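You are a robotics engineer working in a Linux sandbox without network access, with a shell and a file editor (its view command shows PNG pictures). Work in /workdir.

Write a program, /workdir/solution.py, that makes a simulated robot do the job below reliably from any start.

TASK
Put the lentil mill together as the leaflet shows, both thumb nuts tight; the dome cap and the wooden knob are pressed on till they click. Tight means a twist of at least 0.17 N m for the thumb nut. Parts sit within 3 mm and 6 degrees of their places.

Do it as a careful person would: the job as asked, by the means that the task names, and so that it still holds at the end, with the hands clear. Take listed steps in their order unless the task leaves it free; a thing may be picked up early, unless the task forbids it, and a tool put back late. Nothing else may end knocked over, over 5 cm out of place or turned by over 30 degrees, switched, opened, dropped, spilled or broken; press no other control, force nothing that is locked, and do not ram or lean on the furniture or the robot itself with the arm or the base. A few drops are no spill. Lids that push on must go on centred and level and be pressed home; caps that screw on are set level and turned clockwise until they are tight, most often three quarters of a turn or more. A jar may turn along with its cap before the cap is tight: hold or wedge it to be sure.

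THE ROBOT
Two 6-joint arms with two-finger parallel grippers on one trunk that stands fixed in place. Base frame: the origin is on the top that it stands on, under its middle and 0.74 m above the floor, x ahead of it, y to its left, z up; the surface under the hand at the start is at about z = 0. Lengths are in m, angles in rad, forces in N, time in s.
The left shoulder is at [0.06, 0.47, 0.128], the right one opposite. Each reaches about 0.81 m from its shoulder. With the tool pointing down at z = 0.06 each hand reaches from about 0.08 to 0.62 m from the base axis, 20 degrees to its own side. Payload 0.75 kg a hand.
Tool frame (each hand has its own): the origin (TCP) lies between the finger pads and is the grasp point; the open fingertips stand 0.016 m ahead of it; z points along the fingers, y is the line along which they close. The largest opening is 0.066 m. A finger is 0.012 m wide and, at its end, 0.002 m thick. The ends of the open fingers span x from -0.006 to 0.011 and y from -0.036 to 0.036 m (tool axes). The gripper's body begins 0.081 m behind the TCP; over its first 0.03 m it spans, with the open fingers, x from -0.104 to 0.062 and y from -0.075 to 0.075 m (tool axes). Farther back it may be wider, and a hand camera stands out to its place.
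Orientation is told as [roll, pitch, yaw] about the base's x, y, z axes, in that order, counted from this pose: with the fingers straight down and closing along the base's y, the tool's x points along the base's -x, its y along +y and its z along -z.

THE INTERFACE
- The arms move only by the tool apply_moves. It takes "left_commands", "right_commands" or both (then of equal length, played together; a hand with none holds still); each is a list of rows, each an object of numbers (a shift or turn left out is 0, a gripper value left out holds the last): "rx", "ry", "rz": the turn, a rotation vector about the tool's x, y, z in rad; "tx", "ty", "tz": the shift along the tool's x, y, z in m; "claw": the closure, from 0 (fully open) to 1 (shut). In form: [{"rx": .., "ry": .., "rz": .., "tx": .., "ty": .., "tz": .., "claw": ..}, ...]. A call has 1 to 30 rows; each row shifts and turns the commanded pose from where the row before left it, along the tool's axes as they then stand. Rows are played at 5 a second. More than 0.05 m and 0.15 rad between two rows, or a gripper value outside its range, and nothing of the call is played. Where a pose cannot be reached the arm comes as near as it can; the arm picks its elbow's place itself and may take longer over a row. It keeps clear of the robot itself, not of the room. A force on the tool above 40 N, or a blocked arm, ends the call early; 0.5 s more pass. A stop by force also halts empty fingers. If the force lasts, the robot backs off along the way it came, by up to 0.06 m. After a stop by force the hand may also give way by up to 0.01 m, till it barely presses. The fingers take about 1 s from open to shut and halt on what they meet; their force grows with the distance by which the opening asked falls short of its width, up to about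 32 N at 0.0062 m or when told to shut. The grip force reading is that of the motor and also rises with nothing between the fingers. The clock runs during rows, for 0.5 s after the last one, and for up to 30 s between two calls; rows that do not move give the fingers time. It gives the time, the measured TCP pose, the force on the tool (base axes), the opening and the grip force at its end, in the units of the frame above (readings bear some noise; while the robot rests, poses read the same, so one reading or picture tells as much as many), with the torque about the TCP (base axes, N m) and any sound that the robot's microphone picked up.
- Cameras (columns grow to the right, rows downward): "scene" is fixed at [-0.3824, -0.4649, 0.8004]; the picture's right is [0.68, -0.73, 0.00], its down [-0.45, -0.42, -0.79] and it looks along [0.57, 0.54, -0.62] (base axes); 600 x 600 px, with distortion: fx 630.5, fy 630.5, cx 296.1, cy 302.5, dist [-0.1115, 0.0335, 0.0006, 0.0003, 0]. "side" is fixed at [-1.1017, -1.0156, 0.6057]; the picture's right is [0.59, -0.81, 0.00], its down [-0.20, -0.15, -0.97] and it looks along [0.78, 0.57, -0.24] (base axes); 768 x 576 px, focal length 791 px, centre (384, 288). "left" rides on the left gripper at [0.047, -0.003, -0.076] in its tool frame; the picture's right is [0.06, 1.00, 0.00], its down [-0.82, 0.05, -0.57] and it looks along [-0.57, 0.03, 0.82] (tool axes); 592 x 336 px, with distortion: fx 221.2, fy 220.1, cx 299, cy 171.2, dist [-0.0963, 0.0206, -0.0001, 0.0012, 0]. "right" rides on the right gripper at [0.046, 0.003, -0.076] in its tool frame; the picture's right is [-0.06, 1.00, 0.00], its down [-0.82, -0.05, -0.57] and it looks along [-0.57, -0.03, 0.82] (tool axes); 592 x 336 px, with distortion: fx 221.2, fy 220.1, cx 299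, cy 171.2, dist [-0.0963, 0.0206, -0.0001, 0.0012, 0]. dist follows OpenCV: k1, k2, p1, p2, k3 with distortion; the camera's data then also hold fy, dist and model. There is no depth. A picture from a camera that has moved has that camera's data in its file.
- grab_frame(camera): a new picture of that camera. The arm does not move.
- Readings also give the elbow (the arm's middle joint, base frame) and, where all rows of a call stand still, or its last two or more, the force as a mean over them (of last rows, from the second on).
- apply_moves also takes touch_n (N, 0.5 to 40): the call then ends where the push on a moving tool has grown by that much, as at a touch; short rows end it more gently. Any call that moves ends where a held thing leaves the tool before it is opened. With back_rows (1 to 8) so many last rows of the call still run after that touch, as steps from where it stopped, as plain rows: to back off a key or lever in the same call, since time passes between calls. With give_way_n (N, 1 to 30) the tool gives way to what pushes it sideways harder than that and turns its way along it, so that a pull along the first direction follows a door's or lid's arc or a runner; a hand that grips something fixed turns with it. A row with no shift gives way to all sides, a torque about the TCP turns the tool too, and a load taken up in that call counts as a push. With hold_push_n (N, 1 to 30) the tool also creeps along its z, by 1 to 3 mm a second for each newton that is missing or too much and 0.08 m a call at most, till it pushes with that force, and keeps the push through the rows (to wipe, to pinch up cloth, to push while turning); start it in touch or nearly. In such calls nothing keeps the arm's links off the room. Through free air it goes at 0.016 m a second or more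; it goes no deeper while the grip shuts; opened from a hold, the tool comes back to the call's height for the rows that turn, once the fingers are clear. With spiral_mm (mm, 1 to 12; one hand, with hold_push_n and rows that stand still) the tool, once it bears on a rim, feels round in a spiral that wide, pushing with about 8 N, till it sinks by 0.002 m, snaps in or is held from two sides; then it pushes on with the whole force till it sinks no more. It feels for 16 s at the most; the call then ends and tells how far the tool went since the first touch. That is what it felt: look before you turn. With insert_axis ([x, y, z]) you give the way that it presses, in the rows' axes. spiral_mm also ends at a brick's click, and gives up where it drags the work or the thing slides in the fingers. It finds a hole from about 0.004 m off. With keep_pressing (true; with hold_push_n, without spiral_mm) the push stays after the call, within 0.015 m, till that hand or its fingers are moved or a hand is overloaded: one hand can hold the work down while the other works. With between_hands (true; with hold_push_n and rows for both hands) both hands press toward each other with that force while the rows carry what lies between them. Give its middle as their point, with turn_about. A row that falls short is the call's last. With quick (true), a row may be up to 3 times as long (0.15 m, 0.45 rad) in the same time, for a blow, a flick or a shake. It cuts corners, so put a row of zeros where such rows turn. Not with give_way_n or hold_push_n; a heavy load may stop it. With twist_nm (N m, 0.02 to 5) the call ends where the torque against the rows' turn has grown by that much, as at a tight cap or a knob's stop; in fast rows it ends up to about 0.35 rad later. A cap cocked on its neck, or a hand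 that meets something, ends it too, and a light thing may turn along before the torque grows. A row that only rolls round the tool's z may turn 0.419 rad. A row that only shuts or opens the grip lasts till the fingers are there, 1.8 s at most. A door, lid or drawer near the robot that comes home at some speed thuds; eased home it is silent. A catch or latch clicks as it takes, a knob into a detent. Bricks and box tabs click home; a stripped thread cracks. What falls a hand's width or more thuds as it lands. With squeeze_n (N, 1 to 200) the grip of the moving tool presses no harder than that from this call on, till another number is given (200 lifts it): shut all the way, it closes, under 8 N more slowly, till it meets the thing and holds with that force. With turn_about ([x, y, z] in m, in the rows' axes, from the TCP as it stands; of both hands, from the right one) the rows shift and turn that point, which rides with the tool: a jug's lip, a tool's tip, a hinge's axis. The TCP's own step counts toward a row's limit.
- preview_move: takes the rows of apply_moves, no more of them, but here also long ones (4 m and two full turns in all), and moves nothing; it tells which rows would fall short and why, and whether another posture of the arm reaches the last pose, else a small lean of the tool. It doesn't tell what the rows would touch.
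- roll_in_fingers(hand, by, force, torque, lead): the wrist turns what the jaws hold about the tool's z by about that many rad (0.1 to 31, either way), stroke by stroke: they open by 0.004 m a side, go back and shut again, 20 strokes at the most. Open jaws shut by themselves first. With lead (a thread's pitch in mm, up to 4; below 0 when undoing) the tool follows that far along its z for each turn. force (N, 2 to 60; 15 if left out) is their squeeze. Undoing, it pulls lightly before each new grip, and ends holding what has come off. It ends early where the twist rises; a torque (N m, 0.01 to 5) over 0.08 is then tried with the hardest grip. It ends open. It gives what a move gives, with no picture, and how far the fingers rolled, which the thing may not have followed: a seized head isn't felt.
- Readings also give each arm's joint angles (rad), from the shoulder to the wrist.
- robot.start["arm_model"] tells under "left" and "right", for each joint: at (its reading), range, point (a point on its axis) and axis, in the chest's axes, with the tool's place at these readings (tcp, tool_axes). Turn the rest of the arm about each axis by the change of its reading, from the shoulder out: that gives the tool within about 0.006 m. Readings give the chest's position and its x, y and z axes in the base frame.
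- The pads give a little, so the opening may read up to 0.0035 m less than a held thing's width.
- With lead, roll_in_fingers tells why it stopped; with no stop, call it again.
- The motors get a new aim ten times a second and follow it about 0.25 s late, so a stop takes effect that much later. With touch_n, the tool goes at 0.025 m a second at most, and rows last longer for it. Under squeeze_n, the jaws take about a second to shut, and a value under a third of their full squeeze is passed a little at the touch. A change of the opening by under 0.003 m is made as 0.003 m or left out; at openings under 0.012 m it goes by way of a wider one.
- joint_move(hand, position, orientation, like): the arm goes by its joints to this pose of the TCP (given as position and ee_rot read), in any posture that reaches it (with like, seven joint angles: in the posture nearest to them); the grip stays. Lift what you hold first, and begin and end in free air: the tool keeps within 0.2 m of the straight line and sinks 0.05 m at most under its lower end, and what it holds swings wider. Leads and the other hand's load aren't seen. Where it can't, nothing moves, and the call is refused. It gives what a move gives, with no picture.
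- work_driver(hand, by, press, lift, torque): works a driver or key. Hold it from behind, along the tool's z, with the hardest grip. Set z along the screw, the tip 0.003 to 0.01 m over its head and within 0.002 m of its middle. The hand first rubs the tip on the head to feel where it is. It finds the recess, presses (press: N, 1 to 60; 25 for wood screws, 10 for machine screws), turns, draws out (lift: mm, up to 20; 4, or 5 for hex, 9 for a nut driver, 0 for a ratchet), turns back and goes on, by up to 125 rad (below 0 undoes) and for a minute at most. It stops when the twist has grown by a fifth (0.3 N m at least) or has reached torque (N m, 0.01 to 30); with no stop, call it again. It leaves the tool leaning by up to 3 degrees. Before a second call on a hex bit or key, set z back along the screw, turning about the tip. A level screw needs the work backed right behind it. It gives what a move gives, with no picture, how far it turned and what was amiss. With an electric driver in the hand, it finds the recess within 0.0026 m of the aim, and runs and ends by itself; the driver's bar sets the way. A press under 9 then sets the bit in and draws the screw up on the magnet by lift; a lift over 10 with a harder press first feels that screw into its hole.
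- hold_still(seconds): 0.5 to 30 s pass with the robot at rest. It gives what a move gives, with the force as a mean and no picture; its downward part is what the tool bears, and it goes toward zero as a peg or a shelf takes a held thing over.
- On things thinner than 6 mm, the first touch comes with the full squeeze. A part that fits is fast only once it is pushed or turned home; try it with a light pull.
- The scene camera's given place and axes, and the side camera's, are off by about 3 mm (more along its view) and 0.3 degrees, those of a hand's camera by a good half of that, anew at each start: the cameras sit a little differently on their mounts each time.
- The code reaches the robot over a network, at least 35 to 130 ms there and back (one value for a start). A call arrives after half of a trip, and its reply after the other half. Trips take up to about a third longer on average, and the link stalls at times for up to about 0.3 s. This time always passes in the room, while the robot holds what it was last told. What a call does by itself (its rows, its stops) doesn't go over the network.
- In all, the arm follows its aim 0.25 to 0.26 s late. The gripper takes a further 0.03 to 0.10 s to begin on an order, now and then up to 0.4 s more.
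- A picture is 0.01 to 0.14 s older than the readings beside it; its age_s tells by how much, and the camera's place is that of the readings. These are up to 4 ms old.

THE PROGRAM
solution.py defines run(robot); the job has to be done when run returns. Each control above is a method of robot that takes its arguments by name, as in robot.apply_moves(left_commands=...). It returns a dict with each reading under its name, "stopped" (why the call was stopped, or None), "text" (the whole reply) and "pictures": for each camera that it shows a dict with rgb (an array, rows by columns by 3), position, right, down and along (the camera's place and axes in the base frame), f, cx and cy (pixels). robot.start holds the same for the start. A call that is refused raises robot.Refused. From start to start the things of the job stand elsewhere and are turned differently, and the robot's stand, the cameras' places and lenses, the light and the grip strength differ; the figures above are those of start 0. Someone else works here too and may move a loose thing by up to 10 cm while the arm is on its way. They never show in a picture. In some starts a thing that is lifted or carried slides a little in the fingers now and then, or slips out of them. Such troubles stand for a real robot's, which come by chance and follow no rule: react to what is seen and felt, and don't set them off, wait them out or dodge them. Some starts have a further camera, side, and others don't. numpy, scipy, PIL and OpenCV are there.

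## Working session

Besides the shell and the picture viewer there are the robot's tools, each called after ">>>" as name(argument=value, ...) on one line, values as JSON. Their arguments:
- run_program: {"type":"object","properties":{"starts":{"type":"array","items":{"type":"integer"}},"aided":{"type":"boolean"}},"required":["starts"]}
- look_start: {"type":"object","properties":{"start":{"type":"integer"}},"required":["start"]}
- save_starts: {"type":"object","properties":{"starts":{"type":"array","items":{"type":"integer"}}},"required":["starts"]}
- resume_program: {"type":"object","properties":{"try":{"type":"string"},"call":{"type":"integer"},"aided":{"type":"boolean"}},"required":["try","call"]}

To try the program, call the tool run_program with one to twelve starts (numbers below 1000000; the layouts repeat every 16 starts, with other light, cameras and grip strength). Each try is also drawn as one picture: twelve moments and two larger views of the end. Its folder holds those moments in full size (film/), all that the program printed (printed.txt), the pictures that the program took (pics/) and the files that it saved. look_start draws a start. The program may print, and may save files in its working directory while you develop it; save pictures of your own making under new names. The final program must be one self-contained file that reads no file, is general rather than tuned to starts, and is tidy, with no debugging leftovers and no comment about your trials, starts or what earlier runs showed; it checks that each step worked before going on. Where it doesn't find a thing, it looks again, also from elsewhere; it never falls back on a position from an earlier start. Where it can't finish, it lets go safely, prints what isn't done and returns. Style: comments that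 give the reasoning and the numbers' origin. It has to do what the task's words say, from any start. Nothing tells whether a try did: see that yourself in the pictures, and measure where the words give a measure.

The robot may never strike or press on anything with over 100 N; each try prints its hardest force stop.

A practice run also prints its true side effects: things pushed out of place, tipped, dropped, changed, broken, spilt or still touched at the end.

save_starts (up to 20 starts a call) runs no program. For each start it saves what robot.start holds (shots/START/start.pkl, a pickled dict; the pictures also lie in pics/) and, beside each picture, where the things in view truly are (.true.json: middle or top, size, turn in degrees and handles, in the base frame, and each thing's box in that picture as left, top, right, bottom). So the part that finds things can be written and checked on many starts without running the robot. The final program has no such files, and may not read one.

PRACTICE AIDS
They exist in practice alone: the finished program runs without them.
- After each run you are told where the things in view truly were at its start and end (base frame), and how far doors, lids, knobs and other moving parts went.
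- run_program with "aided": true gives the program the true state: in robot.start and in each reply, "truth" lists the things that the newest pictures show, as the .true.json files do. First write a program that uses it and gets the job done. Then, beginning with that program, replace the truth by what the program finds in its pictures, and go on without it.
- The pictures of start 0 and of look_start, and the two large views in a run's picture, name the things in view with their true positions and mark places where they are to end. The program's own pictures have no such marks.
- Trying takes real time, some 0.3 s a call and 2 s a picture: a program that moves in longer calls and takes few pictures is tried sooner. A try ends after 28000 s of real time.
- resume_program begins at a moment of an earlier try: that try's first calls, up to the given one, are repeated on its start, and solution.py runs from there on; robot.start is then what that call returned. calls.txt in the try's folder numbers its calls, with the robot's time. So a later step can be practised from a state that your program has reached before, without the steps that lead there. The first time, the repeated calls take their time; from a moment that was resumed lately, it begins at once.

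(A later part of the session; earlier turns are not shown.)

```bash
cd /workdir && wc -l src/* && cat src/j_job.py
```

```text
    14 src/0_head.txt
   267 src/a_geom.py
   232 src/b_models.py
   291 src/c_vision.py
    84 src/d_kin.py
    85 src/e_rig.py
   257 src/f_arm.py
   243 src/g_plan.py
   464 src/h_find.py
   318 src/i_hand.py
   472 src/j_job.py
   218 src/k_steps.py
  2945 total


# ----------------------------------------------------------------------------
# Fitting a part
# ----------------------------------------------------------------------------

# The point of a part that meets its counterpart first (mm above its origin).
MOUTHS = {SPINDLE: -12, HOPPER: 26.2}
NUT_PITCH, NUT_TURNS = 0.001, 6   # from the thread's start to the seat
HOME_GAP = 0.004   # a part that has come as near as this to its seat drops onto it when let go
JAMMED = 0.08   # rad; a part that sticks at such a slant has to come off again
TIGHT = 0.17   # N m
WELL_TIGHT = 0.28   # the twist aimed at: the wrist's friction, which is taken off the reading, varies by 0.05 N m
WRIST_END = 2.95   # rad; its range ends at 3.14
CRANK_PLAY = 0.15   # rad; a crank that has swung by less is set right by the hand that presses its knob


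def clicked(sounds):
    return any(word in sounds for word in ('snap', 'click'))


class Fitting(Handling):
    """Bringing each part to its seat."""

    crank_seen = True     # the crank has not been touched since its heading was last known
    spindle_turn = None   # how far the spindle is turned from square with the mill, where that is known

    def mill_in(self, shot):
        """The mill's pose as this shot has it: what is seen beside it is then free of the arm's errors."""
        mill = Sight(shot, MILL, inverse(shot.pose) @ self.rig.mill, belief(shot, 0.0005, 0.002),
                     others=self.screens(shot, MILL))
        log_sight('aim', None, mill, shot, gap(mill.place, self.rig.mill) * 1e3)  # DEV
        return mill.place if mill.score > 0.35 else self.rig.mill

    def take_aim(self, arm):
        """Looks at the held part and the mill together; gives the part's place."""
        shot, seat = arm.look(), arm.held.seat
        if not self.sight_held(shot, arm):
            raise Trouble('the %s is not made out in the fingers' % arm.held.kind.name)
        base = self.mill_in(shot)
        if arm.held.kind is not KNOB:
            return base @ seat @ frame(yaw=self.spindle_turn if arm.held.kind is CRANK else 0.0)
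        sight = self.sight_crank(shot, base, turns=self.swing() + np.arange(-0.5, 0.5, 0.05))
        self.part(CRANK).place = sight.place if sight else self.part(CRANK).place
        if not sight or abs(self.swing()) > 2 * CRANK_PLAY:
            self.crank_seen = False
            raise Trouble('the crank is not where the knob belongs')
        pin = apply(sight.place, PIN_TOP)
        return frame(pin - WAYS_IN[KNOB][0] * MM * UP, (base @ seat)[:3, :3])

    def height(self, arm, place):
        """How far the held part is above its place."""
        return (arm.pose @ arm.grip)[2, 3] - place[2, 3]

    def wiggle(self, arm, place, below, twist):
        """Feels for the way in till the held part has sunk to below; a keyed part is also tried turned by twist."""
        for attempt, turned in enumerate((0, twist, -twist)):
            level = self.height(arm, place)
            if level < below:
                return True
            if attempt:
                over = lifted(place, level + 0.002) @ frame(yaw=turned) @ inverse(arm.grip)
                arm.glide(lifted(arm.pose, 0.002), speed=0.02)
                arm.glide(over, speed=0.02)
                arm.dip(self.height(arm, place) - level + 0.002)
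            if self.height(arm, place) > below:
                arm.feel(6, 4 + attempt)
                self.sight_held(arm.look(), arm)   # what felt like sinking may have been a slide in the fingers
            log('   wiggle', attempt, gap(arm.pose @ arm.grip, place) * 1e3, arm.force)  # DEV
        return self.height(arm, place) < below

    def lower(self, arm):
        """Brings the held part over its seat and into its first close fit; gives its place."""
        kind = arm.held.kind
        over, gates = WAYS_IN[kind]
        self.travel(arm, lifted(self.rig.mill @ arm.held.seat, over * MM + 0.012) @ inverse(arm.grip))
        place = self.take_aim(arm)
        # The last look and the fine setting are made in free air, just over the first thing it could touch.
        free = {CONE: 86, HOPPER: 39.8, COLLAR: 30, CRANK: 19.7, RING: 10}.get(kind, gates[0]) * MM + 0.003
        arm.glide(lifted(place, free) @ inverse(arm.grip), rest=2)
        place = self.take_aim(arm)
        mouth = apply(arm.grip, (0, 0, MOUTHS.get(kind, 0) * MM))
        arm.poise(lifted(place, gates[0] * MM) @ inverse(arm.grip), mouth, free - gates[0] * MM, 0.7 * MM)
        log('   over', gap(arm.pose @ arm.grip, place) * 1e3)  # DEV
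        arm.dip(self.height(arm, place) - gates[0] * MM + 0.005)
        log('   dipped', gap(arm.pose @ arm.grip, place) * 1e3, arm.force, sound(arm))  # DEV
        return place

    def release(self, arm, place, state='fitted'):
        part = arm.held
        self.let_go(arm, state, 0.018 if part.kind is CRANK else 0.008)   # a touch would set the crank turning
        part.place = place

    def sink(self, arm, place, level):
        arm.glide(lifted(place, level) @ inverse(arm.grip), speed=0.025,
                  start=lifted(place, self.height(arm, place)) @ inverse(arm.grip))
        log('   sunk', level * 1e3, gap(arm.pose @ arm.grip, place) * 1e3, arm.force, sound(arm))  # DEV

    def slide_down(self, arm, place):
        """Takes a part that only rests on its seat through its close fits."""
        kind = arm.held.kind
        twist = {CONE: 0.08, HOPPER: 0.02, CRANK: 0.06, RING: 0.05}.get(kind, 0.0)
        for number, gate in enumerate(np.array(WAYS_IN[kind][1]) * MM):
            if number and self.height(arm, place) > gate - 0.002:
                self.sink(arm, place, gate - 0.005)
            if not self.wiggle(arm, place, gate - 0.002, twist):
                if number:
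                    # It is threaded on and can't fall off; let go, it levels itself and may slide on.
                    self.release(arm, lifted(place, gate), 'perched')
                raise Trouble('the %s does not go on' % kind.name)
        off_seat = inverse(place) @ arm.pose @ arm.grip
        level = min(apply(off_seat, point)[2] - point[2] for point in (0 * UP, kind.hold.point))
        if level > 0.001:
            self.sink(arm, place, -0.003)
        elif level < -0.002:
            arm.ease(-level - 0.001)   # pushed past its seat, it has tilted in the fingers and would spring back
        seen = self.sight_held(arm.look(), arm)
        off = gap(arm.pose @ arm.grip, place)
        if off[2] > HOME_GAP or not seen:
            # The spindle and the crank would topple unless they are surely well in.
            threaded = off[2] < WAYS_IN[kind][1][0] * MM - 0.005 and (seen or kind not in (SPINDLE, CRANK))
            if threaded and np.hypot(*off[3:5]) < JAMMED:
                self.release(arm, lifted(place, off[2]), 'perched')
            raise Trouble('the %s is not seen to be all the way down' % kind.name)
        self.release(arm, self.wind_back(arm, place) if kind is CRANK else place)

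    # ---- the drawer

    def slide_in(self, arm):
        """The drawer's back end is set on the plinth's ledge and slid in as far as the fingers can follow."""
        part = arm.held
        self.travel(arm, self.drawer_pose(arm, self.rig.mill @ part.seat, (-0.095, 0, 0.02)))
        place = self.take_aim(arm)
        arm.glide(self.drawer_pose(arm, place, (-0.0915, 0, 0.007)), speed=0.03, rest=2)
        place = self.take_aim(arm)
        arm.poise(self.drawer_pose(arm, place, (-0.0915, 0, 0.001)), apply(arm.grip, (0.087, 0, 0)), 0.006, 1.0 * MM)
        arm.dip(arm.pose[2, 3] - self.drawer_pose(arm, place, (-0.0915, 0, 0.0005))[2, 3])
        log('   on ledge', gap(arm.pose @ arm.grip, place) * 1e3, arm.force)  # DEV
        reached = self.feed(arm, place, -0.041, (0.0006, 0.0))
        if reached < -0.055:
            arm.glide(self.drawer_pose(arm, place, (-0.1, 0, 0.002)), speed=0.03)
            raise Trouble('the drawer does not go in')
        self.let_go(arm, 'perched', play=0.01)
        part.place = place @ frame((reached, 0, 0))

    def sight_drawer(self, part):
        """Looks at the drawer in its opening, from over its knob; gives how far it is from home (below 0)."""
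        arm, place = self.left, self.rig.mill @ part.seat
        out = min(0.0, (inverse(place) @ part.place)[0, 3])
        self.travel(arm, place @ frame((out - 0.019, 0, 0.063), HAND_DOWN), DRAWER_KNOB.jaws)
        shot = arm.look()
        place, edge = self.mill_in(shot) @ part.seat, frame((-0.0095, 0, 0))
        # From 41 mm out it tips over the plinth's edge, till its back end has used up the opening's 2.3 mm of play.
        guesses = [place @ edge @ frame(R=turn((0, -tilt, 0))) @ inverse(edge) @ frame((x, 0, 0))
                   for x in np.arange(-0.076, 0.001, 0.002) for tilt in (0, 0.0023 / (0.0965 + x) * (x < -0.037))]
        info, others = belief(shot, (0.001, 0.001, 0.0004), (0.004, 0.004, 0.01)), self.screens(shot, part)
        sight = max((Sight(shot, DRAWER_FRONT, inverse(shot.pose) @ guess, info, others=others, reaches=(3, 2))
                     for guess in guesses), key=Sight.evidence)
        log_sight('loose', part, sight, shot)  # DEV
        if sight.score < 0.35:
            part.lose()
            raise Trouble('the drawer is not in its opening')
        part.place = sight.place
        return (inverse(place) @ sight.place)[0, 3]

    def push_drawer(self, part):
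        """One look at the drawer in its opening; unless it is home, it is taken by its knob and slid on."""
        arm, place = self.left, self.rig.mill @ part.seat
        self.make_way(arm)
        out = self.sight_drawer(part)
        log('   home', out * 1e3)  # DEV
< truncated lines 220-245 >
... 0.012))
        return place @ frame(offset) @ pivot @ frame(R=turn((0, pitch, 0))) @ inverse(arm.grip @ pivot)

    def feed(self, arm, place, end, lead):
        """Slides the held drawer on toward end, step by step, steering it along; gives how far it came.

        Its front is kept 1.2 mm high: else its back end would rise against the spindle's bearing, or its
        front plate meet the plinth. lead (y, z) makes up for the arm's straying as it sets off.
        """
        track = np.array([0, 0, 0.0012])
        steer, sideways = track + (0, *lead), [0.0018, -0.0018, 0.0032, -0.0032, 0.0]

        def where():
            return apply(inverse(place) @ arm.pose @ arm.grip, DRAWER.hold.point) - DRAWER.hold.point

        def slide(x):
            arm.glide(self.drawer_pose(arm, place, steer + (x, 0, 0)), speed=0.025,
                      start=self.drawer_pose(arm, place, steer + (where()[0], 0, 0)))

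        while True:
            before = where()[0]
            last = end - before < 0.016
            slide(end + (0.007 if end == 0 else 0.003) if last else before + 0.013)
            at = where()
            log('   fed', at * 1e3, steer * 1e3, arm.force)  # DEV
            stuck, inside = last or at[0] - before < 0.005, at[0] > -0.085
            if stuck and (at[0] > end - 0.004 or not sideways):
                return at[0]
            if inside:
                track[1:] = 0, max(track[2], 0.0012) + 0.0007 * stuck
            else:
                # It has met a side of the opening. Raised now, its back end would meet the top as well.
                track[1:] = sideways[0] if sideways else 0, min(track[2], at[2]) - 0.0003
            if stuck:
                slide(at[0] - 0.006)
                sideways.pop(0)
            steer[1:] += np.array([0.6 if inside else 0.9, 0.6]) * (track - at)[1:]
            steer = steer.clip(track - 0.003, track + 0.003)

    # ---- the thumb nuts

    def regrip(self, arm, place, level):
        """Lets go of the nut, turns the hand back above it, and grips it again on the stud's axis.

        Gives the twist that the empty wrist's own friction reads as.
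        """
        arm.relax()   # else a finger would stay on the nut, and draw it off if its thread has not yet taken
        arm.fingers(NUT_ON_STUD.width + 0.008)
        arm.dip(-0.011, 0.03)
        arm.anchor()
        arm.roll(-WRIST_END * arm.chain.senses[5])
        friction = -arm.twist
        tool = lifted(frame(place[:3, 3]) @ grip_pose(NUT_ON_STUD, yaw_of(arm.pose @ frame(R=HAND_DOWN)), 0.0), level)
        arm.poise(tool, (0, 0, 0.012), 0.011, 1.2 * MM)
        arm.dip(arm.pose[2, 3] - tool[2, 3], 0.03)
        log('   regrip', friction, arm.miss(tool, (0, 0, 0.012)) * 1e3, gap(tool, arm.pose)[3:] * 1e3)  # DEV
        arm.fingers(0.0)
        if not NUT_ON_STUD.fits(arm.opening):
            raise Trouble('the nut is not in the fingers')
        arm.grip = inverse(arm.pose) @ lifted(place, level)
        return friction

    def run_down(self, arm, free):
        """One stroke of the wrist: quick for the free rad that are sure to be left, then slow. Tells if it stopped."""
        clockwise = arm.chain.senses[5]
        for end, step in ((min(WRIST_END, arm.q[5] * clockwise + free), 0.4), (WRIST_END, 0.12)):
            if end > arm.q[5] * clockwise + 0.05:
                arm.roll(end * clockwise, step, twist_nm=0.08)
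                if arm.reply['stopped']:
                    return True
        return False

    def tighten(self, arm, friction):
        """Turns on in short, brisk steps, in which the pads slip least; gives the twist that the nut took at each."""
        twists = [0.0]
        while len(twists) < 6 and np.mean(twists[-2:]) < WELL_TIGHT and twists[-1] < WELL_TIGHT + 0.08:
            arm.roll(arm.aim_q[5] + 0.2 * arm.chain.senses[5], twist_nm=1.0)
            twists.append(arm.twist - friction)
            # Once the pads slip the nut gets no tighter, and they would walk off it.
            slipping = max(twists) > max(0.15, twists[-1] + 0.08) or arm.opening < NUT_ON_STUD.width - 0.003
            if slipping or arm.reply['stopped']:
                break
        log('   tighten', friction, ' '.join('%.2f' % t for t in twists), brief(arm))  # DEV
        return twists

    def screw_on(self, arm, place):
        """Turns the nut down in strokes of the wrist, and tightens it."""
        if not self.wiggle(arm, place, 0.009, 0.0):
            raise Trouble('the nut does not go onto its stud')
        part, frictions, passes, seated = arm.held, [], 0, False
        left = NUT_TURNS
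        if part.on_stud:
            left = np.clip((part.place[2, 3] - place[2, 3] - 0.0015) / NUT_PITCH, 0, NUT_TURNS)
        part.on_stud = True
        try:
            for stroke in range(18):
                if stroke or left < NUT_TURNS or abs(arm.grip[0, 3]) > 0.002:
                    frictions.append(self.regrip(arm, place, max(0.0, left) * NUT_PITCH))
                start = arm.q[5]
                if seated:
                    twists = self.tighten(arm, np.median(frictions))
                    # Readings scatter by 0.04 N m, so it takes two: in a row, or from two strokes if the pads slip.
                    passes += max(twists) > TIGHT + 0.03
                    if np.mean(twists[-2:]) >= WELL_TIGHT or passes == 2:
                        break
                    seated = passes or max(twists) > 0.12
                else:
                    seated = self.run_down(arm, (left - 0.3) * 2 * np.pi)
                left -= abs(arm.q[5] - start) / (2 * np.pi)
                log('   rolled', left, arm.twist, arm.force, arm.opening * 1e3, seated)  # DEV
            else:
                raise Trouble('the nut does not get tight')
        finally:
            self.release(arm, place, 'perched')
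        part.state = 'fitted'

    # ---- the crank, which turns freely with the spindle

    def survey_spindle(self):
        """The crank's square has 4 degrees of play, and the parts rubbed down the spindle may have turned it."""
        spindle, cone = self.part(SPINDLE), self.part(CONE)
        place, turns = self.rig.mill @ spindle.seat, np.radians(np.arange(-45, 45, 3))
        evidence = np.zeros(len(turns))
        for yaw in (-0.8, -1.5):   # the hopper's spokes hide the cone from straight ahead
            shot = self.look_from(self.left, frame(apply(place, 0.106 * UP), hand_axes(yaw)))
            if shot is not None:
                info, others = belief(shot, 0.0008, (0.01, 0.01, 0.02)), self.screens(shot, spindle, cone)
                evidence += [Sight(shot, SPINDLE_TOP, inverse(shot.pose) @ place @ frame(yaw=t), info, others=others,
                                   reaches=(3, 2, 2)).evidence() for t in turns]
            if shot is not None: keep(shot, 'spin')  # DEV
        # The sights are good to 4 degrees: short of that it most likely stands as it was put in.
        turned = turns[(evidence - 0.001 * abs(turns)).argmax()]
        self.spindle_turn = turned * (abs(turned) > 0.07)
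        log('   spindle turn', np.degrees(turned), evidence.max(), np.median(evidence), evidence[15], shot and [t['yaw'] for t in shot.truth or [] if t['name'] == 'spindle'])  # DEV

    def wind_back(self, arm, place):
        """Turns the held crank, which is on the spindle at place, to where it belongs; gives that pose."""
        turned = yaw_of(inverse(self.rig.mill @ arm.held.seat) @ place)
        if abs(turned) < 0.03:
            return place
        stops = [place @ frame(yaw=-t) @ inverse(place) @ arm.pose for t in np.linspace(0, turned, 4)]
        for start, stop in zip(stops, stops[1:]):
            arm.glide(stop, speed=0.02, start=start, rest=0)
        return place @ frame(yaw=-turned)

    def swing(self):
        """How far the crank is turned from its place."""
        crank = self.part(CRANK)
        return yaw_of(inverse(self.rig.mill @ crank.seat) @ crank.place)

    def sight_crank(self, shot, mill, model=CAPPED_CRANK, turns=np.arange(-np.pi, np.pi, 0.05), bends=(0.0,)):
        """Fits the crank at one of turns, bent down by one of bends; None if it isn't made out."""
        crank = self.part(CRANK)
        guesses = [mill @ crank.seat @ frame(yaw=t) @ CRANK_SAG @ frame(R=turn((0, bend, 0)))
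                   for t in turns for bend in bends]
        # The spindle has a millimetre of play.
        sight = seek(shot, model, guesses, belief(shot, (0.001, 0.001, 0.0007), (0.01, 0.01, 0.1)), 3,
                     self.screens(shot, crank, self.part(CAP), *self.those('perched')), 10, rank=Sight.evidence)
        log_sight('crank', crank, sight, shot, sight and gap(sight.place, mill @ crank.seat @ CRANK_SAG) * 1e3)  # DEV
        return sight if sight and sight.score > 0.4 and sight.count > 70 else None   # blurred, it scores 0.45

    def survey_crank(self):
        """Looks down on the crank, from one side after another, and sees whether the knob is still on it."""
        crank, knob = self.part(CRANK), self.part(KNOB)
        for yaw in (0.0, -1.5, -0.7, 0.7):
            shot = self.view(self.left, (self.rig.mill @ crank.seat)[:3, 3], yaw, 0.0, 0.16)
            bare = shot and self.sight_crank(shot, self.rig.mill)
            knobbed = shot and knob.state == 'perched' and self.sight_crank(shot, self.rig.mill, KNOBBED_CRANK)
            if bare or knobbed:
                sight = max(filter(None, (bare, knobbed)), key=Sight.evidence)
                crank.place, self.crank_seen = sight.place, True
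                if sight is knobbed:
                    knob.place = upright(crank.place @ frame(np.array([CRANK_LENGTH, 0, 13]) * MM))
                elif knob.state == 'perched':
                    knob.lose()
                return
        raise Trouble('the crank is not made out')

    def turn_crank(self):
        """Takes the crank by its bar and turns it back toward its place, by 1 rad at most."""
        arm, crank, swing = self.left, self.part(CRANK), self.swing()
        stops = [self.rig.mill @ crank.seat @ frame(yaw=swing - t) for t in np.linspace(0, np.clip(swing, -1, 1), 6)]
        planner = Planner(self, crank)
        plan = planner.carry(arm, stops[0], grips_for(CRANK, CRANK.holds[:1]), stops[-1:], planner.on_mill)
        if plan is NO_PLAN:
            raise Trouble('no grip suits the crank where it is')
        self.travel(arm, lifted(stops[0] @ plan.grip, headroom(CRANK, stops[0], plan.grip)), plan.hold.jaws)
        self.crank_seen = False
        try:
            arm.arrive(stops[0] @ plan.grip, 0.005 * UP)
            arm.fingers(0.0, squeeze=10)
            for start, stop in zip(stops, stops[1:]):
                arm.glide(stop @ plan.grip, speed=0.02, start=start @ plan.grip, rest=0)
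            arm.relax()
        finally:
            arm.fingers(plan.hold.jaws)
            self.rise_clear(arm)

    # ---- the cap and the knob

    def press_on(self, arm, place):
        """The cap slides on freely, and clicks under a push of some 10 N."""
        for push in (8, 14, 20, 26):
            arm.feel(push, 4)
            log('   pressed', push, gap(arm.pose @ arm.grip, place) * 1e3, arm.force, arm.heard)  # DEV
            if clicked(arm.heard):
                return self.release(arm, place)
            if np.hypot(*gap(arm.pose @ arm.grip, place)[:2]) > 0.005:
                break   # it has slid off the spindle's end
        raise Trouble('the cap does not click')

    def set_knob(self, arm, place):
        """Only slides the knob onto its pin: pushed from above, the crank would prise the cap off."""
        self.sink(arm, place, 0.0015)
        # Were it on top of the pin, it would have bent the crank down.
        sight = self.sight_crank(arm.look(), self.rig.mill, turns=self.swing() + np.linspace(-0.4, 0.4, 17),
                                 bends=np.linspace(0, 0.2, 5))
        self.crank_seen = False
        pin = sight and apply(sight.place, PIN_TOP) - (arm.pose @ arm.grip)[:3, 3]
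        log('   knob on', self.height(arm, place) * 1e3, sight and pin * 1e3)  # DEV
        if not sight or pin[2] < 0.006 or np.hypot(*pin[:2]) > 0.006:
            raise Trouble('the knob does not go onto its pin')
        self.release(arm, place, 'perched')

    def pinch_knob(self, knob):
        """The right hand, held level, presses the knob home: one finger on it, one under the crank."""
        arm = self.right
        self.make_way(arm)
        stack = KNOB_HEIGHT + 0.0115   # from the crank's underside to the knob's top
        middle = (KNOB_HEIGHT - stack / 2) * UP
        ahead = unit((knob.place[:3, 3] - arm.chain.shoulder) * (1, 1, 0))
        R = np.array([np.cross(UP, ahead), UP, ahead]).T

        def tool(back, up=0.0):
            return frame(knob.place[:3, 3] + middle - R @ (0.002, -up, 0.007 + back), R)

        def aim_from(back):
            """Sights the knob, and gives the shift that would turn the crank to its place."""
            arm.glide(tool(back), speed=0.08, rest=2)
            shot = arm.look()
            self.sight_mill(shot)
            sight = seek(shot, KNOB.model, [knob.place], belief(shot, (0.004, 0.001, 0.003), 0.02), 10,
                         self.screens(shot, knob))
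            log_sight('loose', knob, sight, shot, sight and gap(sight.place, knob.place) * 1e3)  # DEV
            if not sight or sight.score < 0.4:
                raise Trouble('the knob is not where it was')
            knob.place = upright(sight.place)
            return self.rig.mill[:3, 0] * (knob.seat - inverse(self.rig.mill) @ knob.place)[0, 3]

        high = arm.need(tool(0.06, 0.11))
        ready, home, self.crank_seen = self.cruising(arm, high), False, False
        self.travel(arm, ready, 0.056)
        arm.anchor(high)
        try:
            aim_from(0.055)
            for allowed in (0.0, 0.0015, 0.002, 0.003, 0.004):
                swing = aim_from(0.025)
                if home and np.linalg.norm(swing) < allowed:
                    knob.state = 'fitted'
                    return
                arm.arrive(tool(0.0), -0.006 * ahead)
                arm.fingers(0.0)
                log('   pinched', arm.opening * 1e3, swing * 1e3, arm.heard)  # DEV
                # Short of its click the knob stands 1.5 mm higher; the pads give by 1 mm.
                home = clicked(self.left.heard + arm.heard) and abs(arm.opening - stack + 0.001) < 0.002
                if np.linalg.norm(swing) > 0.0012:
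                    # The pads' give and the spindle's play take up 1.5 mm of the hand's way.
                    arm.glide(nudge(arm.pose, np.r_[swing + 0.0015 * unit(swing), 0, 0, 0]), speed=0.01)
                    knob.place = nudge(knob.place, np.r_[swing, 0, 0, 0])
                arm.relax()
                arm.fingers(0.056)
            raise Trouble('the knob does not click')
        finally:
            arm.glide(tool(0.055), width=0.056)
            arm.glide(tool(0.06, 0.11), speed=0.08)
            arm.anchor(ready)
```

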